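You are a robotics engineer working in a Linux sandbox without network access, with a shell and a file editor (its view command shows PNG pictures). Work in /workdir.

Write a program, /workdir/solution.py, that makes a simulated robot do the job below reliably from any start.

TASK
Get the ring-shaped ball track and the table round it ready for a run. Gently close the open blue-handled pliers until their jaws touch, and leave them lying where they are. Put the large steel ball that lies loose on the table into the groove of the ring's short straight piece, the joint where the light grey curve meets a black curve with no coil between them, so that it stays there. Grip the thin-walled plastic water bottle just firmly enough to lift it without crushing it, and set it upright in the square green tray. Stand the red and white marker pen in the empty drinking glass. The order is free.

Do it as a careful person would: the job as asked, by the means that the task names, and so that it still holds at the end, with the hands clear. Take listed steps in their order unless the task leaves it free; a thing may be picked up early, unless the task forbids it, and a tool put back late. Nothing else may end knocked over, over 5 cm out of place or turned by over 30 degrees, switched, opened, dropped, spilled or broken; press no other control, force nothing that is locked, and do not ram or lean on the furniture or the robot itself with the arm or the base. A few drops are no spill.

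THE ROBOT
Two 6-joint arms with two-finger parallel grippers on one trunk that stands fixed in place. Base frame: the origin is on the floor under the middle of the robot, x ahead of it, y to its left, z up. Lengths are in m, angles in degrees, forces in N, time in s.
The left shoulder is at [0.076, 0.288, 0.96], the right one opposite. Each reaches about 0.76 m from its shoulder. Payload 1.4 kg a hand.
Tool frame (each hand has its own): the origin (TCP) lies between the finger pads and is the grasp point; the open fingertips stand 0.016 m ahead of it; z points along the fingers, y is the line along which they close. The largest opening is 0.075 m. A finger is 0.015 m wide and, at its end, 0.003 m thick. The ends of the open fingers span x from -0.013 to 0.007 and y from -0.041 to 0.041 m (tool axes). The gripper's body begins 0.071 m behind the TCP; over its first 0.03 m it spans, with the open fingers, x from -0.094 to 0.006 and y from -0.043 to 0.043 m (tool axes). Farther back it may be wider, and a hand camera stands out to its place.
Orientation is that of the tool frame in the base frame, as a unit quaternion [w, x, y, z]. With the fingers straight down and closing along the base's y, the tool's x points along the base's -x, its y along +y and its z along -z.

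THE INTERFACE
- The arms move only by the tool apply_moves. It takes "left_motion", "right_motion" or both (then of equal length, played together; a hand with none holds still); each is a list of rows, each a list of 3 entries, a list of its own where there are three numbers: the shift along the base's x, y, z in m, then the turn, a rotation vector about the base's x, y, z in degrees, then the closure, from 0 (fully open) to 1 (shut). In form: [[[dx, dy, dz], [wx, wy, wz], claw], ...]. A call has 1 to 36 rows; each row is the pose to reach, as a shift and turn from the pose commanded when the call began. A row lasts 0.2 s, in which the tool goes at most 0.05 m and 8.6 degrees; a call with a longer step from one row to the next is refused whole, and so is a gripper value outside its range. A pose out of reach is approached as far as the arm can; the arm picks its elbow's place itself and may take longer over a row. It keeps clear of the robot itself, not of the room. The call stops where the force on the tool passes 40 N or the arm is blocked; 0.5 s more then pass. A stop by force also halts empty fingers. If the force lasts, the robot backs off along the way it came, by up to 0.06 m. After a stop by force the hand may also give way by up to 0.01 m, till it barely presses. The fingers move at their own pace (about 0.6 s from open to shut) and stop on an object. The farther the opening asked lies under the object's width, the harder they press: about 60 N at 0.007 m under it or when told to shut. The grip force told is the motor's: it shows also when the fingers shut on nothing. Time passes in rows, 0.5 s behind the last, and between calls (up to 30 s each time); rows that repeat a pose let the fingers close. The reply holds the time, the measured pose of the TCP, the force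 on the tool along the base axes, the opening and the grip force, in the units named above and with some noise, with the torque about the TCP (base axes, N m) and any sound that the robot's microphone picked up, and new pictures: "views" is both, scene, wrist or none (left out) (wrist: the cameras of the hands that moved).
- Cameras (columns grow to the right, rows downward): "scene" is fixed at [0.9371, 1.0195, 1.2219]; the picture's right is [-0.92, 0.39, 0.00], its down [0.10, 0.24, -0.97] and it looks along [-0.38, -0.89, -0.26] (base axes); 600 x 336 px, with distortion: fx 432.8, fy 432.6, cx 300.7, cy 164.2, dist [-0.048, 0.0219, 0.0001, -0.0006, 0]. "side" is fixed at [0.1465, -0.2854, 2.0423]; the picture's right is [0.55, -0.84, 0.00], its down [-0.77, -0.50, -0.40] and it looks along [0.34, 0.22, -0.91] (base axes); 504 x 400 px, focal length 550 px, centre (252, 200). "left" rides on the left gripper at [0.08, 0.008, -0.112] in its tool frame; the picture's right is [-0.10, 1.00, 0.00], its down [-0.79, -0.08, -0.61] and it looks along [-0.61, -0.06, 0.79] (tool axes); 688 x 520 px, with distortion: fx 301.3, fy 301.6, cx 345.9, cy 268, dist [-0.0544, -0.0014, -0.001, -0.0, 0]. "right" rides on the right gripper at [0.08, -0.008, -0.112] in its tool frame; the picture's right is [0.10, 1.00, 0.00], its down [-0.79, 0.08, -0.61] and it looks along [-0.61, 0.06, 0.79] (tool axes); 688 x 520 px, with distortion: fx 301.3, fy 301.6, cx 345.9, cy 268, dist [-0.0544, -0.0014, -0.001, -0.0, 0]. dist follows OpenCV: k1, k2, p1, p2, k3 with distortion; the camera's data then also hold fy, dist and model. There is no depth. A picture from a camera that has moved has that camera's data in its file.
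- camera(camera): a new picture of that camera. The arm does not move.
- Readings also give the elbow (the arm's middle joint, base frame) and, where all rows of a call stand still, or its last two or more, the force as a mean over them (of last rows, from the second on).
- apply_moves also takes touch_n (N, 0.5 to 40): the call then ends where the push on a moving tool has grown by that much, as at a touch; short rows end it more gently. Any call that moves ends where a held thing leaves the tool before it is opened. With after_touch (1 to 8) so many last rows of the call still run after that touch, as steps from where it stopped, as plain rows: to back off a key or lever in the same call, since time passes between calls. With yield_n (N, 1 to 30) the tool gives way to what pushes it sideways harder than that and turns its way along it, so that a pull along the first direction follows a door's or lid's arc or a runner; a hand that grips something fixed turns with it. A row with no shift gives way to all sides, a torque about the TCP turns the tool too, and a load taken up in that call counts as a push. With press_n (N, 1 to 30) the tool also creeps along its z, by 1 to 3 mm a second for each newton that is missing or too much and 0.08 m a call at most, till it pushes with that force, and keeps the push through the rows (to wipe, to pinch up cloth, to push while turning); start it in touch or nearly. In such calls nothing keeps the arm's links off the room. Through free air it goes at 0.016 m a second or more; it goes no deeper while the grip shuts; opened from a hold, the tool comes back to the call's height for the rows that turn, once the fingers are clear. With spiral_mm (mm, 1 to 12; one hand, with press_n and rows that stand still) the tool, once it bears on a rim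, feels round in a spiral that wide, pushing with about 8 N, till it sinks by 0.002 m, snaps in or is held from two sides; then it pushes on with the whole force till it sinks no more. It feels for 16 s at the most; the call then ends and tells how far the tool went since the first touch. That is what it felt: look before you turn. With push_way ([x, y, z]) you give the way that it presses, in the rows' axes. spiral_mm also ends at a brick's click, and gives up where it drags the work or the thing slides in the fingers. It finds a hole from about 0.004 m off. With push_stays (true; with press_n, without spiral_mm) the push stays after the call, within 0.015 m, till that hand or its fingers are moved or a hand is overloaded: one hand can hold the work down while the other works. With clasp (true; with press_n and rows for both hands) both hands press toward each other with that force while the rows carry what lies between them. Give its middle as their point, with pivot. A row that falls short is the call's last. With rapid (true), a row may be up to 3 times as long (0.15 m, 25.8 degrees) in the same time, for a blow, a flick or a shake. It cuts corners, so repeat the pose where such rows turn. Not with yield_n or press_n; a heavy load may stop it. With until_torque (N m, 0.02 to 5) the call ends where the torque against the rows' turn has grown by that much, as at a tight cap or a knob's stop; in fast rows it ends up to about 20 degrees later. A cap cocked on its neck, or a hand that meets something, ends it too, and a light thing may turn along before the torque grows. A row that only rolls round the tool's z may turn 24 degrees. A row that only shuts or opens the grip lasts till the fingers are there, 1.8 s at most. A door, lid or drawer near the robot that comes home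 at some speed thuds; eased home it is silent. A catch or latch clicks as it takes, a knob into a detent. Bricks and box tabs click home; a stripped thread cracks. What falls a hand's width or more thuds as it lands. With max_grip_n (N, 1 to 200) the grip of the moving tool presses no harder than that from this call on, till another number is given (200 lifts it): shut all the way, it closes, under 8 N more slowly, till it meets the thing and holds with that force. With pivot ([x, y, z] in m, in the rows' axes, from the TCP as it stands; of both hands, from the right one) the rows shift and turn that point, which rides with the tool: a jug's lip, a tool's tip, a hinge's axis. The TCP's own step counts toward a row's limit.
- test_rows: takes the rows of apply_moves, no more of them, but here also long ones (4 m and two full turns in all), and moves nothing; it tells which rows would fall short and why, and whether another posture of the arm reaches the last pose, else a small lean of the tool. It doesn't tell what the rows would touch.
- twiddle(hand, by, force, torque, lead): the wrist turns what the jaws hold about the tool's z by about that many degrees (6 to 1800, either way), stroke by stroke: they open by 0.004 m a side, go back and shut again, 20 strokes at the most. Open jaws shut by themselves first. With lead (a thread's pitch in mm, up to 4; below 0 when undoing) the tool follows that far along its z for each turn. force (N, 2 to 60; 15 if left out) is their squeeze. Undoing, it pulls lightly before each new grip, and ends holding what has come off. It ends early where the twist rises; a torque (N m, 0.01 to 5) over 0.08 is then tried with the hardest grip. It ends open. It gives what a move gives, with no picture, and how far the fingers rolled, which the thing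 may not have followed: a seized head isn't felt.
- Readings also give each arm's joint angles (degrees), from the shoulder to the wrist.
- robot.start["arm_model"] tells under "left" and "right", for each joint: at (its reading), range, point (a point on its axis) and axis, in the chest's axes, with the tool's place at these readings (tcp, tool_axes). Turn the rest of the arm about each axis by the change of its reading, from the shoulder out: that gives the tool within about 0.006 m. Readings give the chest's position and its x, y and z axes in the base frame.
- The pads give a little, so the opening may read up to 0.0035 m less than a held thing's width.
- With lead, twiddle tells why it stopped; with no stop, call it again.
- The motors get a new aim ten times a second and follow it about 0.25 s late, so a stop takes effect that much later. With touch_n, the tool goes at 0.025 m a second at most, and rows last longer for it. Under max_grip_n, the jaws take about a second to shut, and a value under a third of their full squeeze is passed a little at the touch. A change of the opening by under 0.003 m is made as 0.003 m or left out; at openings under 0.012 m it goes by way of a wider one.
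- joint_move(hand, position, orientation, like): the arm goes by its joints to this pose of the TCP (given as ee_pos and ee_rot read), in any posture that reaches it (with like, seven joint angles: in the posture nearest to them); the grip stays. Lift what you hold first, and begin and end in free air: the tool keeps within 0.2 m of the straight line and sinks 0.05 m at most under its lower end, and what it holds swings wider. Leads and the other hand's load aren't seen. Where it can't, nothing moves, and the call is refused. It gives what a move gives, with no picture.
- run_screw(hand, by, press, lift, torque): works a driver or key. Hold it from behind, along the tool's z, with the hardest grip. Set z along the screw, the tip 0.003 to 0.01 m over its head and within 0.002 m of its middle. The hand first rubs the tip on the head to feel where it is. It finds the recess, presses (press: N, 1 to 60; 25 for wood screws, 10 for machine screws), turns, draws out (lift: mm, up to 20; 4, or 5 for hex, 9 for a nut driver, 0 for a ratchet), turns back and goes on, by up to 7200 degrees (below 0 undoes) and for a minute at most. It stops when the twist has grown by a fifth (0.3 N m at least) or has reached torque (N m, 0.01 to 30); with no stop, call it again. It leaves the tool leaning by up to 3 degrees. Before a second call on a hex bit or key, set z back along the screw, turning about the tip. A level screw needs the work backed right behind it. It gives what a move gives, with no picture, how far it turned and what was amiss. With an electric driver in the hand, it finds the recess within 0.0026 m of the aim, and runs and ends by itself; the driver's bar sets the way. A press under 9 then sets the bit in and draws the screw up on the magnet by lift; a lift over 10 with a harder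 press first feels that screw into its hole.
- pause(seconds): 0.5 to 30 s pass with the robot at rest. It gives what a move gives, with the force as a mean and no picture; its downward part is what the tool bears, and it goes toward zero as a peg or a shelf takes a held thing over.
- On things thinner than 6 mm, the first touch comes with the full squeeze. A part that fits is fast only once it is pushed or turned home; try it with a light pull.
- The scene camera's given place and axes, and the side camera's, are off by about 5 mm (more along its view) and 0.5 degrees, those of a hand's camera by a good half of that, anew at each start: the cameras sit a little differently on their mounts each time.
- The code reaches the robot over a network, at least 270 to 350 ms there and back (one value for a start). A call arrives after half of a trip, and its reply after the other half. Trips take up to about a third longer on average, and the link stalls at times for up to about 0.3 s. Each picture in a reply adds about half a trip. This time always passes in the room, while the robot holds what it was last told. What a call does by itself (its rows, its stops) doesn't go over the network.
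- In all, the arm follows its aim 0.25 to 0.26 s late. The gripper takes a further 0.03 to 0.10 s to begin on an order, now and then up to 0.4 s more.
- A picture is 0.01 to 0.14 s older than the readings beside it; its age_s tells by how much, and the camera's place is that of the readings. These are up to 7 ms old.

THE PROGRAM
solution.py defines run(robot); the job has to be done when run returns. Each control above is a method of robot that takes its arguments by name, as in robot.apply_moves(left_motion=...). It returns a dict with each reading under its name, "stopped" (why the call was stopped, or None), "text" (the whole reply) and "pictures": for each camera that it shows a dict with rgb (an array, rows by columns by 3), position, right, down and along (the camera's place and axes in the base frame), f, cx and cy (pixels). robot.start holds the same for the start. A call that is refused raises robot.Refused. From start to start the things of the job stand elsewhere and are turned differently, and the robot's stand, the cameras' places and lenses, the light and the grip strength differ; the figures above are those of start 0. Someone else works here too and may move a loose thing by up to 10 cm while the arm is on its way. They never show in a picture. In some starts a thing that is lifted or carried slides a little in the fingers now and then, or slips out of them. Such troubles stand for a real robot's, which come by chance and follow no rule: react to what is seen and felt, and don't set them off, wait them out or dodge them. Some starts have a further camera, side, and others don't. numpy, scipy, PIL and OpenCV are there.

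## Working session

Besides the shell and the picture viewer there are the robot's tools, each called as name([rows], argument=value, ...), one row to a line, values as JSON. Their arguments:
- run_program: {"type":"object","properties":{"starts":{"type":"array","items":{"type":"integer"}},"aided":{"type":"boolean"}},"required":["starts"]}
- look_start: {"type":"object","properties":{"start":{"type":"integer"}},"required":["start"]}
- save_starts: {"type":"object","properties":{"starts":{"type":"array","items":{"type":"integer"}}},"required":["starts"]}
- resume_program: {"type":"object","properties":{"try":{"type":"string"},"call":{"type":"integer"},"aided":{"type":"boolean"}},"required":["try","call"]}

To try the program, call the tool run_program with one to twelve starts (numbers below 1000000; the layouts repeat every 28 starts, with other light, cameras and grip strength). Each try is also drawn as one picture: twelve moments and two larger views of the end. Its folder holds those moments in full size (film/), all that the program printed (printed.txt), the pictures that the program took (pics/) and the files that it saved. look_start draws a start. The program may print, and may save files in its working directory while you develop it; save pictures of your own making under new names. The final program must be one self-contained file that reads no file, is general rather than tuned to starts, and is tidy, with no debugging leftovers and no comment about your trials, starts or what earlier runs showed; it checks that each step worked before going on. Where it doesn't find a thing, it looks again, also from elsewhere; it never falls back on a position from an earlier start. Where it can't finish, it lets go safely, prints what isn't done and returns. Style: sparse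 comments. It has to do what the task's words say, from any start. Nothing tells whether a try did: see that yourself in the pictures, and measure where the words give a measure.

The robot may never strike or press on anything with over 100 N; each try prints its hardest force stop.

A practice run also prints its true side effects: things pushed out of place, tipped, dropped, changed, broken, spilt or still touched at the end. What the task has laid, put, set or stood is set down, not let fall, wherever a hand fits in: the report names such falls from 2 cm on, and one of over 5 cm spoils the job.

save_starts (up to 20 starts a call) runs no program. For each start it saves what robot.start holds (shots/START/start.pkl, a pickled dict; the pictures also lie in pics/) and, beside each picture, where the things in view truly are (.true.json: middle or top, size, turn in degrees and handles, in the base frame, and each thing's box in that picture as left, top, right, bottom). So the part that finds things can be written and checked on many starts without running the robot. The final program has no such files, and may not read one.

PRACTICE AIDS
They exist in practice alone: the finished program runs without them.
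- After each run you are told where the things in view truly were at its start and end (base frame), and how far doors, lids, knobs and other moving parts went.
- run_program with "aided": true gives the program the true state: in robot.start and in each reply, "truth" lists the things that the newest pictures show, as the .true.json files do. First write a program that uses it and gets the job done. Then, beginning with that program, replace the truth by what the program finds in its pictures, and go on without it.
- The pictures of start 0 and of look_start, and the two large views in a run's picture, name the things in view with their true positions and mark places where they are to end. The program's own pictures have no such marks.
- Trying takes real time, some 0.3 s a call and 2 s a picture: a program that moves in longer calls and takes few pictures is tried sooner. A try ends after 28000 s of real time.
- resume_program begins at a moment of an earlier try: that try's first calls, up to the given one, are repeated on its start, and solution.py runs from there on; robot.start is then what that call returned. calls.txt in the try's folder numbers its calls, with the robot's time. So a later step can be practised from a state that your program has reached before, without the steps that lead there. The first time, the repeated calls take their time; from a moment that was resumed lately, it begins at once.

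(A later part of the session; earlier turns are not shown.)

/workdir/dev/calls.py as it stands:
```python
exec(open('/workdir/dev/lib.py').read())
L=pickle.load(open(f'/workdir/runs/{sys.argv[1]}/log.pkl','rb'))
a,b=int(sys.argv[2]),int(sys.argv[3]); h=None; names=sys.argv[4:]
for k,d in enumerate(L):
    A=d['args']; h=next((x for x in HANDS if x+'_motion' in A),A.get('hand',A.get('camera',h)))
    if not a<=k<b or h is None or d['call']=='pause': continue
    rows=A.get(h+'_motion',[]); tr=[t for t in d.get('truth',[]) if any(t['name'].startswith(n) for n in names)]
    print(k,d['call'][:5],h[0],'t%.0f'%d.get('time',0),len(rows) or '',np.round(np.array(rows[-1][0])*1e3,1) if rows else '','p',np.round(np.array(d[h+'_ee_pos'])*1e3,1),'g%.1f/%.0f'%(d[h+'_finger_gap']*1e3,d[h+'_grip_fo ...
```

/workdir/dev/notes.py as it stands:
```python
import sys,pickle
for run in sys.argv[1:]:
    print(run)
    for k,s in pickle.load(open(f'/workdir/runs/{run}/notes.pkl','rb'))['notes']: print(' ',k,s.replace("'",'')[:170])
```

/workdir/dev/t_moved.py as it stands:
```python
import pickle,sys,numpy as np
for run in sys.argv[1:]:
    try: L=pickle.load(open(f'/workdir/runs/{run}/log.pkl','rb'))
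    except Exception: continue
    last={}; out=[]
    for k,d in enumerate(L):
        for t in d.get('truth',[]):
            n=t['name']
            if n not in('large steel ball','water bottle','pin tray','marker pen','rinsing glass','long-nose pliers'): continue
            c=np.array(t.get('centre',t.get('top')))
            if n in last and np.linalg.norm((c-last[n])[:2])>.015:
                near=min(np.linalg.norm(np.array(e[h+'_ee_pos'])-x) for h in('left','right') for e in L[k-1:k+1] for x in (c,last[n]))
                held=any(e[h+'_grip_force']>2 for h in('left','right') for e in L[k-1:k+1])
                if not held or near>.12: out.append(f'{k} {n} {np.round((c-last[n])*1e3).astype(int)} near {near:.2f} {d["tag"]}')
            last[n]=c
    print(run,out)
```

run_program(starts=[470120,659289,974011,54607,855828,458397,96554,289223,209144,683634,862136,453869], aided=true)

```text
start 470120: the program ran to its end; ended at 1267 s after 495 calls; force stops 0; side effects: none; picture: runs/023_start470120/film.png
truly, at the start (base frame, m): pliers handle middle [0.409, -0.009, 0.755], turned to 25.0 degrees (shut 0.0, open 30.0); large steel ball middle [0.569, 0.082, 0.759], turned 27.0 degrees; straight track groove top [0.655, 0.192, 0.791], turned -10.0 degrees; water bottle middle [0.74, -0.22, 0.856], turned -77.0 degrees; pin tray top [0.601, -0.163, 0.752], turned -135.0 degrees; marker pen middle [0.638, -0.028, 0.759], turned 108.0 degrees; rinsing glass middle [0.769, 0.03, 0.796], turned -38.0 degrees; pin tray middle [0.601, -0.163, 0.76], turned -135.0 degrees; long-nose pliers middle [0.446, 0.021, 0.755], turned -45.0 degrees; lid middle [0.74, -0.22, 0.96], turned -78.0 degrees; speckled track curve middle [0.554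, 0.266, 0.787], turned -135.0 degrees
truly, at the end (base frame, m): pliers handle middle [0.409, 0.001, 0.755], turned to -0.0 degrees (shut 0.0, open 30.0); large steel ball middle [0.653, 0.194, 0.809], turned 48.0 degrees; straight track groove top [0.655, 0.192, 0.791], turned -10.0 degrees; water bottle middle [0.603, -0.165, 0.858], turned -78.0 degrees; pin tray top [0.601, -0.163, 0.752], turned -135.0 degrees; marker pen middle [0.756, 0.029, 0.821], turned 161.0 degrees; rinsing glass middle [0.769, 0.03, 0.796], turned -37.0 degrees; coil lead middle [0.483, 0.424, 0.796]; taped coil middle [0.517, 0.4, 0.789], turned -98.0 degrees; speckled track curve middle [0.554, 0.266, 0.787], turned -135.0 degrees; sensor wire middle [0.46, 0.597, 0.754]; lid middle [0.603, -0.165, 0.962], turned -78.0 degrees; sensor wire middle [0.468, 0.597, 0.755]; coil lead middle [0.489, 0.61, 0.754]; coil lead middle [0.478, 0.617, 0.752]; charcoal track curve middle [0.596, 0.519, 0.783], turned -135.0 degrees
truly, parts that move: pliers handle turns from 0 (shut) to 30 (open) degrees: 25 at the start, -0 to 25 on the way, -0 at the end; tare button slides from 0 (shut) to 2 (open) mm: -0 at the start, -0 to -0 on the way, -0 at the end; scale power button slides from 0 (shut) to 2 (open) mm: -0 at the start, -0 to -0 on the way, -0 at the end
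287    turn_pen True
323    doubt pen True
323 stand the pen in the glass: no pen at the known place
390    turn_pen True
496 all done
stops []
t 1266.4

start 659289: the program ran to its end; ended at 817 s after 337 calls; force stops 0; side effects: none; picture: runs/023_start659289/film.png
truly, at the start (base frame, m): pliers handle middle [0.374, -0.044, 0.755], turned to 25.0 degrees (shut 0.0, open 30.0); large steel ball middle [0.532, 0.081, 0.759], turned -119.0 degrees; straight track groove top [0.62, 0.156, 0.791], turned -10.0 degrees; water bottle middle [0.736, -0.228, 0.856], turned 33.0 degrees; pin tray top [0.566, -0.198, 0.752], turned -135.0 degrees; marker pen middle [0.463, -0.129, 0.759], turned 29.0 degrees; rinsing glass middle [0.643, -0.026, 0.796], turned -159.0 degrees; coil lead middle [0.448, 0.388, 0.796]; steel ball middle [0.478, 0.341, 0.798], turned -135.0 degrees; taped coil middle [0.482, 0.365, 0.789], turned -98.0 degrees; speckled track curve middle [0.518, 0.231, 0.787], turned -135.0 degrees; sensor wire middle [0.545, 0.331, 0.791]; long-nose pliers middle [0.41, -0.014, 0.755], turned -45.0 degrees; jumper wire middle [0.621, 0.35, 0.796]; sensor wire middle [0.425, 0.562, 0.754]; sensor wire middle [0.433, 0.562, 0.755]
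truly, at the end (base frame, m): pliers handle middle [0.373, -0.033, 0.755], turned to 0.0 degrees (shut 0.0, open 30.0); large steel ball middle [0.617, 0.155, 0.81], turned -96.0 degrees; straight track groove top [0.619, 0.153, 0.791], turned -9.0 degrees; water bottle middle [0.567, -0.2, 0.858], turned 32.0 degrees; pin tray top [0.566, -0.198, 0.752], turned -135.0 degrees; marker pen middle [0.654, -0.028, 0.822], turned -4.0 degrees; rinsing glass middle [0.643, -0.026, 0.796], turned -159.0 degrees; coil lead middle [0.448, 0.388, 0.796]; steel ball middle [0.478, 0.341, 0.798], turned -135.0 degrees; taped coil middle [0.482, 0.365, 0.789], turned -98.0 degrees; lid middle [0.567, -0.2, 0.962], turned 32.0 degrees; sensor wire middle [0.425, 0.562, 0.754]; sensor wire middle [0.433, 0.562, 0.755]; coil lead middle [0.454, 0.575, 0.754]; speckled track curve middle [0.518, 0.231, 0.787], turned -135.0 degrees; coil lead middle [0.442, 0.582, 0.752]
truly, parts that move: pliers handle turns from 0 (shut) to 30 (open) degrees: 25 at the start, -0 to 25 on the way, 0 at the end; tare button slides from 0 (shut) to 2 (open) mm: -0 at the start, -0 to -0 on the way, -0 at the end; scale power button slides from 0 (shut) to 2 (open) mm: -0 at the start, -0 to -0 on the way, -0 at the end
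338 all done
stops []
t 816.7

start 974011: the program ran to its end; ended at 1135 s after 455 calls; force stops 0; side effects: none; picture: runs/023_start974011/film.png
truly, at the start (base frame, m): pliers handle middle [0.445, -0.044, 0.755], turned to 25.0 degrees (shut 0.0, open 30.0); large steel ball middle [0.569, 0.059, 0.759], turned 5.0 degrees; straight track groove top [0.69, 0.157, 0.791], turned -10.0 degrees; water bottle middle [0.798, -0.12, 0.856], turned 150.0 degrees; pin tray top [0.636, -0.198, 0.752], turned -135.0 degrees; marker pen middle [0.578, -0.11, 0.759], turned -156.0 degrees; rinsing glass middle [0.703, -0.001, 0.796], turned -139.0 degrees; coil lead middle [0.518, 0.388, 0.796]; steel ball middle [0.549, 0.341, 0.798], turned -135.0 degrees; taped coil middle [0.552, 0.365, 0.789], turned -98.0 degrees; long-nose pliers middle [0.481, -0.014, 0.755], turned -45.0 degrees; speckled track curve middle [0.589, 0.231, 0.787], turned -135.0 degrees; sensor wire middle [0.616, 0.331, 0.791]; sensor wire middle [0.617, 0.344, 0.792]; sensor wire middle [0.495, 0.562, 0.754]; sensor wire middle [0.504, 0.562, 0.755]
truly, at the end (base frame, m): pliers handle middle [0.445, -0.032, 0.755], turned to -0.0 degrees (shut 0.0, open 30.0); large steel ball middle [0.689, 0.158, 0.809], turned 28.0 degrees; straight track groove top [0.69, 0.157, 0.791], turned -10.0 degrees; water bottle middle [0.636, -0.195, 0.858], turned 150.0 degrees; pin tray top [0.636, -0.198, 0.752], turned -135.0 degrees; marker pen middle [0.714, -0.001, 0.822], turned 176.0 degrees; rinsing glass middle [0.703, -0.001, 0.796], turned -139.0 degrees; coil lead middle [0.518, 0.388, 0.796]; taped coil middle [0.552, 0.365, 0.789], turned -98.0 degrees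; sensor wire middle [0.495, 0.562, 0.754]; lid middle [0.636, -0.195, 0.962], turned 150.0 degrees; sensor wire middle [0.504, 0.562, 0.755]; coil lead middle [0.513, 0.582, 0.752]; coil lead middle [0.524, 0.575, 0.754]; speckled track curve middle [0.589, 0.231, 0.787], turned -135.0 degrees; charcoal track curve middle [0.631, 0.483, 0.783], turned -135.0 degrees
truly, parts that move: pliers handle turns from 0 (shut) to 30 (open) degrees: 25 at the start, -0 to 25 on the way, -0 at the end; tare button slides from 0 (shut) to 2 (open) mm: -0 at the start, -0 to -0 on the way, -0 at the end; scale power button slides from 0 (shut) to 2 (open) mm: -0 at the start, -0 to -0 on the way, -0 at the end
286    turn_pen True
341 stand the pen in the glass: the pen slipped out
456 all done
stops [(340, 'held thing l')]
t 1134.9

start 54607: the program ran to its end; ended at 878 s after 348 calls; force stops 0; side effects: none; picture: runs/023_start54607/film.png
truly, at the start (base frame, m): pliers handle middle [0.374, 0.027, 0.755], turned to 25.0 degrees (shut 0.0, open 30.0); large steel ball middle [0.509, 0.127, 0.759], turned -46.0 degrees; straight track groove top [0.62, 0.227, 0.791], turned -10.0 degrees; water bottle middle [0.778, -0.124, 0.856], turned -119.0 degrees; pin tray top [0.566, -0.127, 0.752], turned -135.0 degrees; marker pen middle [0.491, -0.062, 0.759], turned -156.0 degrees; rinsing glass middle [0.713, 0.027, 0.796], turned -58.0 degrees; pin tray middle [0.566, -0.127, 0.76], turned -135.0 degrees; long-nose pliers middle [0.41, 0.057, 0.755], turned -45.0 degrees; speckled track curve middle [0.518, 0.301, 0.787], turned -135.0 degrees; steel ball middle [0.478, 0.411, 0.798], turned -135.0 degrees; lid middle [0.778, -0.124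, 0.96], turned -119.0 degrees; coil lead middle [0.448, 0.459, 0.796]; taped coil middle [0.482, 0.435, 0.789], turned -98.0 degrees
truly, at the end (base frame, m): pliers handle middle [0.373, 0.038, 0.755], turned to -0.0 degrees (shut 0.0, open 30.0); large steel ball middle [0.615, 0.227, 0.81], turned 59.0 degrees; straight track groove top [0.62, 0.225, 0.791], turned -9.0 degrees; water bottle middle [0.566, -0.13, 0.858], turned -113.0 degrees; pin tray top [0.566, -0.127, 0.752], turned -135.0 degrees; marker pen middle [0.721, 0.019, 0.822], turned -35.0 degrees; rinsing glass middle [0.713, 0.027, 0.796], turned -58.0 degrees; coil lead middle [0.448, 0.459, 0.796]; steel ball middle [0.478, 0.411, 0.798], turned -135.0 degrees; taped coil middle [0.482, 0.435, 0.789], turned -98.0 degrees; speckled track curve middle [0.518, 0.301, 0.787], turned -135.0 degrees; lid middle [0.566, -0.13, 0.962], turned -113.0 degrees; sensor wire middle [0.425, 0.632, 0.754]; jumper wire middle [0.621, 0.421, 0.796]; sensor wire middle [0.433, 0.632, 0.755]; charcoal track curve middle [0.56, 0.554, 0.783], turned -135.0 degrees
truly, parts that move: pliers handle turns from 0 (shut) to 30 (open) degrees: 25 at the start, -0 to 25 on the way, -0 at the end; tare button slides from 0 (shut) to 2 (open) mm: -0 at the start, -0 to -0 on the way, -0 at the end; scale power button slides from 0 (shut) to 2 (open) mm: -0 at the start, -0 to -0 on the way, -0 at the end
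349 all done
stops []
t 877.5

start 855828: the program ran to its end; ended at 890 s after 368 calls; force stops 0; side effects: none; picture: runs/023_start855828/film.png
truly, at the start (base frame, m): pliers handle middle [0.374, 0.027, 0.755], turned to 25.0 degrees (shut 0.0, open 30.0); large steel ball middle [0.501, 0.125, 0.759], turned 57.0 degrees; straight track groove top [0.62, 0.227, 0.791], turned -10.0 degrees; water bottle middle [0.694, -0.019, 0.856], turned -94.0 degrees; pin tray top [0.566, -0.127, 0.752], turned -135.0 degrees; marker pen middle [0.425, -0.052, 0.759], turned -36.0 degrees; rinsing glass middle [0.582, 0.054, 0.796], turned -122.0 degrees; pin tray middle [0.566, -0.127, 0.76], turned -135.0 degrees; long-nose pliers middle [0.41, 0.057, 0.755], turned -45.0 degrees; speckled track curve middle [0.518, 0.301, 0.787], turned -135.0 degrees; steel ball middle [0.478, 0.411, 0.798], turned -135.0 degrees; coil lead middle [0.448, 0.459, 0.796]; taped coil middle [0.482, 0.435, 0.789], turned -98.0 degrees; lid middle [0.694, -0.019, 0.96], turned -94.0 degrees; sensor wire middle [0.545, 0.402, 0.791]; sensor wire middle [0.546, 0.414, 0.792]
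truly, at the end (base frame, m): pliers handle middle [0.372, 0.038, 0.755], turned to -0.0 degrees (shut 0.0, open 30.0); large steel ball middle [0.618, 0.227, 0.809], turned -50.0 degrees; straight track groove top [0.619, 0.225, 0.791], turned -10.0 degrees; water bottle middle [0.566, -0.126, 0.858], turned -95.0 degrees; pin tray top [0.566, -0.127, 0.752], turned -135.0 degrees; marker pen middle [0.588, 0.065, 0.821], turned -115.0 degrees; rinsing glass middle [0.582, 0.054, 0.796], turned -122.0 degrees; coil lead middle [0.448, 0.459, 0.796]; steel ball middle [0.478, 0.411, 0.798], turned -135.0 degrees; taped coil middle [0.482, 0.435, 0.789], turned -98.0 degrees; sensor wire middle [0.545, 0.402, 0.791]; sensor wire middle [0.546, 0.414, 0.792]; speckled track curve middle [0.518, 0.301, 0.787], turned -135.0 degrees; lid middle [0.566, -0.126, 0.962], turned -95.0 degrees; sensor wire middle [0.425, 0.632, 0.754]; jumper wire middle [0.621, 0.421, 0.796]
truly, parts that move: pliers handle turns from 0 (shut) to 30 (open) degrees: 25 at the start, -0 to 25 on the way, -0 at the end; tare button slides from 0 (shut) to 2 (open) mm: -0 at the start, -0 to -0 on the way, -0 at the end; scale power button slides from 0 (shut) to 2 (open) mm: -0 at the start, -0 to -0 on the way, -0 at the end
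369 all done
stops []
t 890.1

start 458397: the program ran to its end; ended at 875 s after 341 calls; force stops 0; side effects: none; picture: runs/023_start458397/film.png
truly, at the start (base frame, m): pliers handle middle [0.339, -0.009, 0.755], turned to 25.0 degrees (shut 0.0, open 30.0); large steel ball middle [0.494, 0.106, 0.759], turned -177.0 degrees; straight track groove top [0.584, 0.192, 0.791], turned -10.0 degrees; water bottle middle [0.718, -0.103, 0.856], turned 149.0 degrees; pin tray top [0.53, -0.163, 0.752], turned -135.0 degrees; marker pen middle [0.354, -0.076, 0.759], turned 131.0 degrees; rinsing glass middle [0.624, -0.049, 0.796], turned 128.0 degrees; pin tray middle [0.53, -0.163, 0.76], turned -135.0 degrees; long-nose pliers middle [0.375, 0.021, 0.755], turned -45.0 degrees; speckled track curve middle [0.483, 0.266, 0.787], turned -135.0 degrees; lid middle [0.718, -0.103, 0.96], turned 148.0 degrees; steel ball middle [0.443, 0.376, 0.798], turned -135.0 degrees; coil lead middle [0.412, 0.424, 0.796]; taped coil middle [0.446, 0.4, 0.789], turned -98.0 degrees; straight track piece middle [0.583, 0.187, 0.781], turned -10.0 degrees; sensor wire middle [0.51, 0.366, 0.791]
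truly, at the end (base frame, m): pliers handle middle [0.338, 0.004, 0.755], turned to -0.0 degrees (shut 0.0, open 30.0); large steel ball middle [0.586, 0.196, 0.809], turned -48.0 degrees; straight track groove top [0.585, 0.195, 0.791], turned -10.0 degrees; water bottle middle [0.528, -0.165, 0.858], turned 144.0 degrees; pin tray top [0.53, -0.163, 0.752], turned -135.0 degrees; marker pen middle [0.629, -0.043, 0.829], turned -18.0 degrees; rinsing glass middle [0.624, -0.049, 0.796], turned 128.0 degrees; coil lead middle [0.412, 0.424, 0.796]; steel ball middle [0.443, 0.376, 0.798], turned -135.0 degrees; taped coil middle [0.446, 0.4, 0.789], turned -98.0 degrees; sensor wire middle [0.511, 0.379, 0.792]; sensor wire middle [0.51, 0.366, 0.791]; lid middle [0.528, -0.165, 0.962], turned 144.0 degrees; speckled track curve middle [0.483, 0.266, 0.787], turned -135.0 degrees; sensor wire middle [0.39, 0.597, 0.754]; charcoal track curve middle [0.525, 0.519, 0.783], turned -135.0 degrees
truly, parts that move: pliers handle turns from 0 (shut) to 30 (open) degrees: 25 at the start, -0 to 25 on the way, -0 at the end; tare button slides from 0 (shut) to 2 (open) mm: -0 at the start, -0 to -0 on the way, -0 at the end; scale power button slides from 0 (shut) to 2 (open) mm: -0 at the start, -0 to -0 on the way, -0 at the end
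342 all done
stops []
t 874.9

start 96554: the program ran to its end; ended at 945 s after 385 calls; force stops 0; side effects: none; picture: runs/023_start96554/film.png
truly, at the start (base frame, m): pliers handle middle [0.339, -0.009, 0.755], turned to 25.0 degrees (shut 0.0, open 30.0); large steel ball middle [0.522, 0.103, 0.759], turned 132.0 degrees; straight track groove top [0.584, 0.192, 0.791], turned -10.0 degrees; water bottle middle [0.631, -0.1, 0.856], turned 176.0 degrees; pin tray top [0.53, -0.163, 0.752], turned -135.0 degrees; marker pen middle [0.494, -0.079, 0.759], turned -145.0 degrees; rinsing glass middle [0.59, 0.024, 0.796], turned -58.0 degrees; steel ball middle [0.443, 0.376, 0.798], turned -135.0 degrees; coil lead middle [0.412, 0.424, 0.796]; taped coil middle [0.446, 0.4, 0.789], turned -98.0 degrees; speckled track curve middle [0.483, 0.266, 0.787], turned -135.0 degrees; sensor wire middle [0.51, 0.366, 0.791]; sensor wire middle [0.511, 0.379, 0.792]; long-nose pliers middle [0.375, 0.021, 0.755], turned -45.0 degrees; jumper wire middle [0.586, 0.385, 0.796]; jumper wire middle [0.598, 0.368, 0.799]
truly, at the end (base frame, m): pliers handle middle [0.338, 0.003, 0.755], turned to -0.0 degrees (shut 0.0, open 30.0); large steel ball middle [0.583, 0.193, 0.809], turned 150.0 degrees; straight track groove top [0.584, 0.192, 0.791], turned -10.0 degrees; water bottle middle [0.526, -0.161, 0.858], turned 176.0 degrees; pin tray top [0.53, -0.163, 0.752], turned -135.0 degrees; marker pen middle [0.526, 0.026, 0.829], turned -43.0 degrees; rinsing glass middle [0.521, 0.028, 0.796], turned -54.0 degrees; coil lead middle [0.412, 0.424, 0.796]; steel ball middle [0.443, 0.376, 0.798], turned -135.0 degrees; taped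 coil middle [0.446, 0.4, 0.789], turned -98.0 degrees; sensor wire middle [0.511, 0.379, 0.792]; sensor wire middle [0.51, 0.366, 0.791]; lid middle [0.526, -0.161, 0.962], turned 176.0 degrees; speckled track curve middle [0.483, 0.266, 0.787], turned -135.0 degrees; sensor wire middle [0.39, 0.597, 0.754]; charcoal track curve middle [0.525, 0.519, 0.783], turned -135.0 degrees
truly, parts that move: pliers handle turns from 0 (shut) to 30 (open) degrees: 25 at the start, -0 to 25 on the way, -0 at the end; tare button slides from 0 (shut) to 2 (open) mm: -0 at the start, -0 to -0 on the way, -0 at the end; scale power button slides from 0 (shut) to 2 (open) mm: -0 at the start, -0 to -0 on the way, -0 at the end
320    doubt glass True
327    found again glass
386 all done
stops []
t 944.4

start 289223: the program ran to its end; ended at 1156 s after 473 calls; force stops 0; side effects: none; picture: runs/023_start289223/film.png
truly, at the start (base frame, m): pliers handle middle [0.409, -0.009, 0.755], turned to 25.0 degrees (shut 0.0, open 30.0); large steel ball middle [0.555, 0.078, 0.759], turned 83.0 degrees; straight track groove top [0.655, 0.192, 0.791], turned -10.0 degrees; water bottle middle [0.766, -0.149, 0.856], turned 95.0 degrees; pin tray top [0.601, -0.163, 0.752], turned -135.0 degrees; marker pen middle [0.506, -0.107, 0.759], turned 44.0 degrees; rinsing glass middle [0.769, 0.001, 0.796], turned 33.0 degrees; coil lead middle [0.483, 0.424, 0.796]; taped coil middle [0.517, 0.4, 0.789], turned -98.0 degrees; speckled track curve middle [0.554, 0.266, 0.787], turned -135.0 degrees; sensor wire middle [0.581, 0.366, 0.791]; sensor wire middle [0.581, 0.379, 0.792]; pin tray middle [0.601, -0.163, 0.76], turned -135.0 degrees; jumper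 wire middle [0.656, 0.385, 0.796]; jumper wire middle [0.669, 0.368, 0.799]; controller board middle [0.638, 0.407, 0.757], turned 5.0 degrees
truly, at the end (base frame, m): pliers handle middle [0.409, 0.0, 0.755], turned to -0.0 degrees (shut 0.0, open 30.0); large steel ball middle [0.651, 0.192, 0.809], turned 108.0 degrees; straight track groove top [0.655, 0.19, 0.791], turned -9.0 degrees; water bottle middle [0.597, -0.161, 0.858], turned 91.0 degrees; pin tray top [0.601, -0.163, 0.752], turned -135.0 degrees; marker pen middle [0.752, 0.007, 0.824], turned -20.0 degrees; rinsing glass middle [0.769, 0.001, 0.796], turned 33.0 degrees; coil lead middle [0.483, 0.424, 0.796]; taped coil middle [0.517, 0.4, 0.789], turned -98.0 degrees; sensor wire middle [0.581, 0.379, 0.792]; sensor wire middle [0.581, 0.366, 0.791]; speckled track curve middle [0.554, 0.266, 0.787], turned -135.0 degrees; lid middle [0.597, -0.161, 0.962], turned 91.0 degrees; sensor wire middle [0.46, 0.597, 0.754]; sensor wire middle [0.468, 0.597, 0.755]; coil lead middle [0.489, 0.61, 0.754]
truly, parts that move: pliers handle turns from 0 (shut) to 30 (open) degrees: 25 at the start, -0 to 25 on the way, -0 at the end; tare button slides from 0 (shut) to 2 (open) mm: -0 at the start, -0 to -0 on the way, -0 at the end; scale power button slides from 0 (shut) to 2 (open) mm: -0 at the start, -0 to -0 on the way, -0 at the end
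312    turn_pen True
360 stand the pen in the glass: the pen slipped out
474 all done
stops [(359, 'held thing l')]
t 1156.3

start 209144: the program ran to its end; ended at 2204 s after 823 calls; force stops 0; side effects: none; picture: runs/023_start209144/film.png
truly, at the start (base frame, m): pliers handle middle [0.445, -0.044, 0.755], turned to 25.0 degrees (shut 0.0, open 30.0); large steel ball middle [0.627, 0.062, 0.759], turned 177.0 degrees; straight track groove top [0.69, 0.156, 0.791], turned -10.0 degrees; water bottle middle [0.742, -0.103, 0.856], turned 26.0 degrees; pin tray top [0.636, -0.198, 0.752], turned -135.0 degrees; marker pen middle [0.499, -0.145, 0.759], turned 137.0 degrees; rinsing glass middle [0.706, 0.021, 0.796], turned 36.0 degrees; coil lead middle [0.519, 0.388, 0.796]; steel ball middle [0.549, 0.341, 0.798], turned -135.0 degrees; taped coil middle [0.552, 0.365, 0.789], turned -98.0 degrees; long-nose pliers middle [0.481, -0.014, 0.755], turned -45.0 degrees; speckled track curve middle [0.589, 0.231, 0.787], turned -135.0 degrees; sensor wire middle [0.496, 0.562, 0.754]; sensor wire middle [0.504, 0.562, 0.755]; coil lead middle [0.524, 0.575, 0.754]; coil lead middle [0.513, 0.582, 0.752]
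truly, at the end (base frame, m): pliers handle middle [0.446, -0.033, 0.755], turned to -0.0 degrees (shut 0.0, open 30.0); large steel ball middle [0.685, 0.154, 0.809], turned -166.0 degrees; straight track groove top [0.689, 0.152, 0.791], turned -10.0 degrees; water bottle middle [0.633, -0.197, 0.858], turned 31.0 degrees; pin tray top [0.636, -0.198, 0.752], turned -135.0 degrees; marker pen middle [0.708, 0.021, 0.829], turned 34.0 degrees; rinsing glass middle [0.706, 0.021, 0.796], turned 36.0 degrees; taped coil middle [0.552, 0.365, 0.789], turned -98.0 degrees; sensor wire middle [0.496, 0.562, 0.754]; sensor wire middle [0.504, 0.562, 0.755]; lid middle [0.633, -0.197, 0.962], turned 31.0 degrees; coil lead middle [0.513, 0.582, 0.752]; coil lead middle [0.524, 0.575, 0.754]; speckled track curve middle [0.589, 0.231, 0.787], turned -135.0 degrees; charcoal track curve middle [0.631, 0.483, 0.783], turned -135.0 degrees; jumper wire middle [0.692, 0.35, 0.796]
truly, parts that move: pliers handle turns from 0 (shut) to 30 (open) degrees: 25 at the start, -0 to 25 on the way, -0 at the end; tare button slides from 0 (shut) to 2 (open) mm: -0 at the start, -0 to -0 on the way, -0 at the end; scale power button slides from 0 (shut) to 2 (open) mm: -0 at the start, -0 to -0 on the way, -0 at the end
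343 put the ball in the groove: no ball in sight
667 put the ball in the groove: no ball in sight
746 put the ball in the groove: no ball in sight
824 not done: put the ball in the groove
stops []
t 2204.0

start 683634: the program ran to its end; ended at 868 s after 368 calls; force stops 0; side effects: none; picture: runs/023_start683634/film.png
truly, at the start (base frame, m): pliers handle middle [0.374, 0.027, 0.755], turned to 25.0 degrees (shut 0.0, open 30.0); large steel ball middle [0.544, 0.146, 0.759], turned 48.0 degrees; straight track groove top [0.62, 0.227, 0.791], turned -10.0 degrees; water bottle middle [0.735, -0.141, 0.856], turned 161.0 degrees; pin tray top [0.566, -0.127, 0.752], turned -135.0 degrees; marker pen middle [0.47, -0.065, 0.759], turned -165.0 degrees; rinsing glass middle [0.719, 0.05, 0.796], turned 127.0 degrees; pin tray middle [0.566, -0.127, 0.76], turned -135.0 degrees; long-nose pliers middle [0.41, 0.057, 0.755], turned -45.0 degrees; speckled track curve middle [0.518, 0.301, 0.787], turned -135.0 degrees; lid middle [0.735, -0.141, 0.96], turned 161.0 degrees; steel ball middle [0.478, 0.411, 0.798], turned -135.0 degrees; coil lead middle [0.448, 0.459, 0.796]; taped coil middle [0.482, 0.435, 0.789], turned -98.0 degrees; straight track piece middle [0.619, 0.223, 0.781], turned -10.0 degrees; sensor wire middle [0.545, 0.402, 0.791]
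truly, at the end (base frame, m): pliers handle middle [0.374, 0.038, 0.755], turned to -0.0 degrees (shut 0.0, open 30.0); large steel ball middle [0.618, 0.228, 0.809], turned 56.0 degrees; straight track groove top [0.619, 0.226, 0.791], turned -10.0 degrees; water bottle middle [0.566, -0.131, 0.858], turned 166.0 degrees; pin tray top [0.566, -0.127, 0.752], turned -135.0 degrees; marker pen middle [0.702, 0.058, 0.825], turned 151.0 degrees; rinsing glass middle [0.719, 0.05, 0.796], turned 127.0 degrees; coil lead middle [0.448, 0.459, 0.796]; steel ball middle [0.478, 0.411, 0.798], turned -135.0 degrees; taped coil middle [0.482, 0.435, 0.789], turned -98.0 degrees; sensor wire middle [0.545, 0.402, 0.791]; sensor wire middle [0.546, 0.414, 0.792]; speckled track curve middle [0.518, 0.301, 0.787], turned -135.0 degrees; lid middle [0.566, -0.131, 0.962], turned 166.0 degrees; sensor wire middle [0.425, 0.632, 0.754]; sensor wire middle [0.433, 0.632, 0.755]
truly, parts that move: pliers handle turns from 0 (shut) to 30 (open) degrees: 25 at the start, -0 to 25 on the way, -0 at the end; tare button slides from 0 (shut) to 2 (open) mm: -0 at the start, -0 to -0 on the way, -0 at the end; scale power button slides from 0 (shut) to 2 (open) mm: -0 at the start, -0 to -0 on the way, -0 at the end
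369 all done
stops []
t 867.7

start 862136: the program ran to its end; ended at 1313 s after 515 calls; force stops 0; side effects: none; picture: runs/023_start862136/film.png
truly, at the start (base frame, m): pliers handle middle [0.374, 0.027, 0.755], turned to 25.0 degrees (shut 0.0, open 30.0); large steel ball middle [0.532, 0.122, 0.759], turned -52.0 degrees; straight track groove top [0.62, 0.227, 0.791], turned -10.0 degrees; water bottle middle [0.754, 0.022, 0.856], turned 172.0 degrees; pin tray top [0.566, -0.127, 0.752], turned -135.0 degrees; marker pen middle [0.465, -0.059, 0.759], turned 28.0 degrees; rinsing glass middle [0.573, 0.06, 0.796], turned -127.0 degrees; long-nose pliers middle [0.41, 0.057, 0.755], turned -45.0 degrees; speckled track curve middle [0.518, 0.301, 0.787], turned -135.0 degrees; pin tray middle [0.566, -0.127, 0.76], turned -135.0 degrees; steel ball middle [0.478, 0.411, 0.798], turned -135.0 degrees
truly, at the end (base frame, m): pliers handle middle [0.373, 0.037, 0.755], turned to -0.0 degrees (shut 0.0, open 30.0); large steel ball middle [0.612, 0.228, 0.81], turned -19.0 degrees; straight track groove top [0.619, 0.226, 0.791], turned -10.0 degrees; water bottle middle [0.719, 0.075, 0.856], turned -176.0 degrees; pin tray top [0.566, -0.127, 0.752], turned -135.0 degrees; marker pen middle [0.56, 0.008, 0.829], turned -22.0 degrees; rinsing glass middle [0.555, 0.008, 0.796], turned -133.0 degrees; coil lead middle [0.448, 0.459, 0.796]; steel ball middle [0.478, 0.411, 0.798], turned -135.0 degrees; taped coil middle [0.482, 0.435, 0.789], turned -98.0 degrees; sensor wire middle [0.545, 0.402, 0.791]; sensor wire middle [0.546, 0.414, 0.792]; speckled track curve middle [0.518, 0.301, 0.787], turned -135.0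 degrees; sensor wire middle [0.425, 0.632, 0.754]; sensor wire middle [0.433, 0.632, 0.755]; jumper wire middle [0.621, 0.421, 0.796]
truly, parts that move: pliers handle turns from 0 (shut) to 30 (open) degrees: 25 at the start, -0 to 25 on the way, -0 at the end; tare button slides from 0 (shut) to 2 (open) mm: -0 at the start, -0 to -0 on the way, -0 at the end; scale power button slides from 0 (shut) to 2 (open) mm: -0 at the start, -0 to -0 on the way, -0 at the end
213 set the bottle in the tray: the bottle slipped out
273 set the bottle in the tray: the bottle slipped out
419 set the bottle in the tray: no clear way for the left arm
479 set the bottle in the tray: no clear way for the left arm
516 not done: set the bottle in the tray
stops [(212, 'held thing l'), (272, 'held thing l')]
t 1312.4

start 453869: the program ran to its end; ended at 958 s after 366 calls; force stops 0; side effects: none; picture: runs/023_start453869/film.png
truly, at the start (base frame, m): pliers handle middle [0.409, -0.009, 0.755], turned to 25.0 degrees (shut 0.0, open 30.0); large steel ball middle [0.544, 0.095, 0.759], turned -75.0 degrees; straight track groove top [0.655, 0.192, 0.791], turned -10.0 degrees; water bottle middle [0.81, -0.175, 0.856], turned 51.0 degrees; pin tray top [0.601, -0.163, 0.752], turned -135.0 degrees; marker pen middle [0.59, -0.044, 0.759], turned -42.0 degrees; rinsing glass middle [0.727, 0.006, 0.796], turned 103.0 degrees; steel ball middle [0.514, 0.376, 0.798], turned -135.0 degrees; coil lead middle [0.483, 0.424, 0.796]; taped coil middle [0.517, 0.4, 0.789], turned -98.0 degrees; speckled track curve middle [0.554, 0.266, 0.787], turned -135.0 degrees; sensor wire middle [0.581, 0.366, 0.791]; sensor wire middle [0.581, 0.379, 0.792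]; jumper wire middle [0.656, 0.385, 0.796]; jumper wire middle [0.669, 0.368, 0.799]; controller board middle [0.638, 0.407, 0.757], turned 5.0 degrees
truly, at the end (base frame, m): pliers handle middle [0.408, 0.002, 0.755], turned to -0.0 degrees (shut 0.0, open 30.0); large steel ball middle [0.652, 0.191, 0.809], turned -54.0 degrees; straight track groove top [0.654, 0.189, 0.791], turned -9.0 degrees; water bottle middle [0.81, -0.175, 0.856], turned 51.0 degrees; pin tray top [0.601, -0.163, 0.752], turned -135.0 degrees; marker pen middle [0.708, -0.001, 0.826], turned 29.0 degrees; rinsing glass middle [0.727, 0.006, 0.796], turned 103.0 degrees; coil lead middle [0.483, 0.424, 0.796]; steel ball middle [0.514, 0.376, 0.798], turned -135.0 degrees; taped coil middle [0.517, 0.4, 0.789], turned -98.0 degrees; sensor wire middle [0.581, 0.379, 0.792]; sensor wire middle [0.581, 0.366, 0.791]; speckled track curve middle [0.554, 0.266, 0.787], turned -135.0 degrees; sensor wire middle [0.46, 0.597, 0.754]; sensor wire middle [0.468, 0.597, 0.755]; coil lead middle [0.489, 0.61, 0.754]
truly, parts that move: pliers handle turns from 0 (shut) to 30 (open) degrees: 25 at the start, -0 to 25 on the way, -0 at the end; tare button slides from 0 (shut) to 2 (open) mm: -0 at the start, -0 to -0 on the way, -0 at the end; scale power button slides from 0 (shut) to 2 (open) mm: -0 at the start, -0 to -0 on the way, -0 at the end
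196 set the bottle in the tray: no way to bring the bottle to the tray
306 set the bottle in the tray: no way to bring the bottle to the tray
336 set the bottle in the tray: no way to bring the bottle to the tray
367 not done: set the bottle in the tray
stops []
t 958.0
```

```bash
cd /workdir; python3 dev/t_moved.py $(cd runs; ls -d 023*) | grep -v '\[\]'; python3 dev/notes.py 023_start862136 023_start453869 023_start209144| grep -v close | cut -c1-150; python3 dev/calls.py 023_start862136 200 216 'water bottle'; python3 dev/calls.py 023_start862136 262 276 'water bottle'
```

```text
023_start470120 ['321 marker pen [ -4 -89   0] near 0.09 stand_pen']
023_start862136 ['132 rinsing glass [-18 -52   0] near 0.09 seat_ball']
023_start96554 ['276 rinsing glass [-69   4   0] near 0.15 stand_pen']
023_start862136
  52 support 1003 table 0.7484 [[-0.2, -0.0, 0.4, -0.3, 1.0, -0.6], [0.3, -0.1, 1.0, -1.7, -0.1, 0.8]]
  80 round {ring: 0.86, tray: 0.58, bottle: 0.6, glass: 0.77, pen: 0.63, pliers: 0.62, ball: 0.78} open 24
  131 round {ring: 0.87, tray: 0.58, bottle: 0.6, glass: 0.76, pen: 0.63, pliers: 0.63, ball: 0.78} open -2
  131 > seat_ball
  188 round {ring: 0.87, tray: 0.58, bottle: 0.61, glass: 0.74, pen: 0.63, pliers: 0.63, seated b: 0.95} open -2
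  188 > move_bottle
  213 set the bottle in the tray: the bottle slipped out
  247 round {ring: 0.87, tray: 0.58, bottle: 0.63, glass: 0.78, pen: 0.64, pliers: 0.64, seated b: 0.95} open -2
  247 > move_bottle
  273 set the bottle in the tray: the bottle slipped out
  307 round {ring: 0.87, tray: 0.58, bottle: 0.63, glass: 0.78, pen: 0.64, pliers: 0.64, seated b: 0.94} open -2
  307 > stand_pen
  392 round {ring: 0.87, tray: 0.57, bottle: 0.64, glass: 0.71, standing: 0.42, pliers: 0.64, seated b: 0.95} open 0
  392 > move_bottle
  419 set the bottle in the tray: no clear way for the left arm
  455 round {ring: 0.87, tray: 0.58, bottle: 0.64, glass: 0.74, standing: 0.4, pliers: 0.63, seated b: 0.94} open -2
  455 > move_bottle
  479 set the bottle in the tray: no clear way for the left arm
  516 round {ring: 0.87, tray: 0.57, bottle: 0.63, glass: 0.72, standing: 0.41, pliers: 0.64, seated b: 0.95} open -2
  516 not done: set the bottle in the tray
023_start453869
  51 support 871 table 0.7466 [[0.1, -0.2, 0.7, 0.7, 0.5, -2.9], [-0.0, 0.3, 0.4, -3.7, -0.1, -3.6]]
  79 round {ring: 0.87, tray: 0.54, bottle: 0.61, glass: 0.67, pen: 0.67, pliers: 0.62, ball: 0.78} open 24
  130 round {ring: 0.87, tray: 0.53, bottle: 0.61, glass: 0.65, pen: 0.67, pliers: 0.64, ball: 0.78} open -2
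  130 > seat_ball
  196 round {ring: 0.87, tray: 0.54, bottle: 0.61, glass: 0.64, pen: 0.68, pliers: 0.65, seated b: 0.9} open -2
  196 > move_bottle
  196 set the bottle in the tray: no way to bring the bottle to the tray
  227 round {ring: 0.88, tray: 0.54, bottle: 0.62, glass: 0.66, pen: 0.68, pliers: 0.64, seated b: 0.86} open -2
  227 > stand_pen
  306 round {ring: 0.88, tray: 0.54, bottle: 0.62, glass: 0.65, standing: 0.4, pliers: 0.65, seated b: 0.88} open -2
  306 > move_bottle
  306 set the bottle in the tray: no way to bring the bottle to the tray
  336 round {ring: 0.87, tray: 0.54, bottle: 0.61, glass: 0.64, standing: 0.39, pliers: 0.64, seated b: 0.88} open -2
  336 > move_bottle
  336 set the bottle in the tray: no way to bring the bottle to the tray
  367 round {ring: 0.87, tray: 0.54, bottle: 0.61, glass: 0.62, standing: 0.4, pliers: 0.65, seated b: 0.86} open -2
  367 not done: set the bottle in the tray
023_start209144
  156 support 407 table 0.7477 [[0.2, -0.2, 0.6, -0.3, -0.5, 0.6], [-0.1, 0.1, 0.6, -1.8, 1.4, 0.5]]
  184 round {ring: 0.82, tray: 0.52, bottle: 0.51, glass: 0.63, pen: 0.72, pliers: 0.6, ball: 0.76} open 24
  233 round {ring: 0.85, tray: 0.52, bottle: 0.53, glass: 0.65, pen: 0.72, pliers: 0.6, ball: 0.77} open -2
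  233 > seat_ball
  343 round {ring: 0.83, tray: 0.52, bottle: 0.53, glass: 0.67, pen: 0.74, pliers: 0.6} open -2
  343 > seat_ball
  343 put the ball in the groove: no ball in sight
  421 round {ring: 0.83, tray: 0.52, bottle: 0.53, glass: 0.64, pen: 0.71, pliers: 0.59} open -2
  421 > move_bottle
  545 round {ring: 0.83, tray: 0.39, bottle: 0.68, glass: 0.61, pen: 0.72, pliers: 0.59} open -2
  545 > stand_pen
  667 round {ring: 0.84, tray: 0.39, bottle: 0.67, glass: 0.52, standing: 0.5, pliers: 0.59} open -2
  667 > seat_ball
  667 put the ball in the groove: no ball in sight
  746 round {ring: 0.86, tray: 0.38, bottle: 0.67, glass: 0.53, standing: 0.52, pliers: 0.58} open -2
  746 > seat_ball
  746 put the ball in the groove: no ball in sight
  824 round {ring: 0.83, tray: 0.38, bottle: 0.68, glass: 0.56, standing: 0.52, pliers: 0.59} open -2
  824 not done: put the ball in the groove
200 camer r t0   p [ 329.6 -238.1 1180.9] g75.0/0 F [ 0 -1 -1]  [([0.754, 0.022, 0.856], 0)] 
201 apply l t499 12 [20.9 -9.  -2.2] p [726.3  33.9 865. ] g74.5/0 F [-13   5   3]  [([0.754, 0.022, 0.856], 0)] 
204 apply l t504 4 [ 4.   0.3 20.6] p [727.3  33.4 868.3] g74.5/0 F [-2  1 -1]  [([0.754, 0.022, 0.856], 0)] 
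207 camer r t0   p [ 329.4 -238.1 1181.2] g75.0/0 F [ 1  0 -1]  [([0.754, 0.022, 0.856], 0)] 
208 apply l t511 13 [ 15.9  -7.7 -16.6] p [746.2  25.1 871.3] g74.5/0 F [-8  3  2]  [([0.754, 0.022, 0.856], 0)] 
210 apply l t515 4 [0. 0. 0.] p [746.6  24.7 870.6] g60.8/9 F [-5  2  2]  [([0.755, 0.022, 0.856], 0)] 
211 apply l t516 4 [0. 0. 0.] p [746.7  24.7 870.6] g60.8/10 F [-6  2  2]  [([0.755, 0.022, 0.856], 0)] 
212 apply l t521 18 [-10.5   9.4  89.3] p [735.8  33.7 939.1] g48.4/0 F [ 1 -2  0] stopped in row 17 (left hand): the held thing left the tool; the commanded pose is now the measured one [([0.74, 0.035, 0.856], 0)] 
213 apply l t522 4 [0. 0. 0.] p [735.6  33.2 938.7] g68.6/0 F [-1  0 -1]  [([0.74, 0.035, 0.856], 0)] 
214 apply l t527 20 [-62.2  31.   14.3] p [673.5  62.9 942.7] g68.6/0 F [ 5 -2 -2]  [([0.74, 0.035, 0.856], 0)] 
215 apply r t529 4 [0. 0. 0.] p [ 329.3 -238.2 1181.8] g75.0/0 F [ 0  0 -1]  [([0.74, 0.035, 0.856], 0)] 
263 apply l t656 2 [ 1.  -0.8  3.5] p [711.8  43.9 867.9] g75.0/0 F [-1  0 -1]  [([0.74, 0.035, 0.856], 0)] 
266 camer r t0   p [ 326.5 -233.7 1178.4] g75.0/0 F [ 0 -1  0]  [([0.74, 0.035, 0.856], 0)] 
267 apply l t662 10 [ 16.   -3.8 -17.9] p [730.   38.  867.9] g75.0/0 F [-6  4  1]  [([0.74, 0.035, 0.856], 0)] 
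269 apply l t666 4 [0. 0. 0.] p [730.6  38.9 867.4] g61.9/8 F [-5  2  2]  [([0.74, 0.035, 0.857], 0)] 
270 apply l t668 4 [0. 0. 0.] p [730.6  38.9 867.4] g61.9/8 F [-5  2  2]  [([0.74, 0.035, 0.857], 0)] 
271 apply l t669 4 [0. 0. 0.] p [730.7  38.9 867.4] g61.9/8 F [-5  2  1]  [([0.74, 0.035, 0.857], 0)] 
272 apply l t674 17 [-13.6   4.8  83.8] p [718.2  44.4 928.8] g39.2/11 F [-1  0  0] stopped in row 16 (left hand): the held thing left the tool; the commanded pose is now the measured one [([0.726, 0.041, 0.857], 1)] 
273 apply l t676 4 [0. 0. 0.] p [718.1  44.4 928.8] g59.1/0 F [0 0 0]  [([0.726, 0.042, 0.856], 0)] 
274 apply l t681 18 [-65.  22.  16.] p [654.   67.5 935.3] g59.1/0 F [ 5 -1 -2]  [([0.726, 0.042, 0.856], 0)] 
275 apply r t682 4 [0. 0. 0.] p [ 326.7 -233.7 1178.5] g75.0/0 F [0 0 0]  [([0.726, 0.042, 0.856], 0)] 
```

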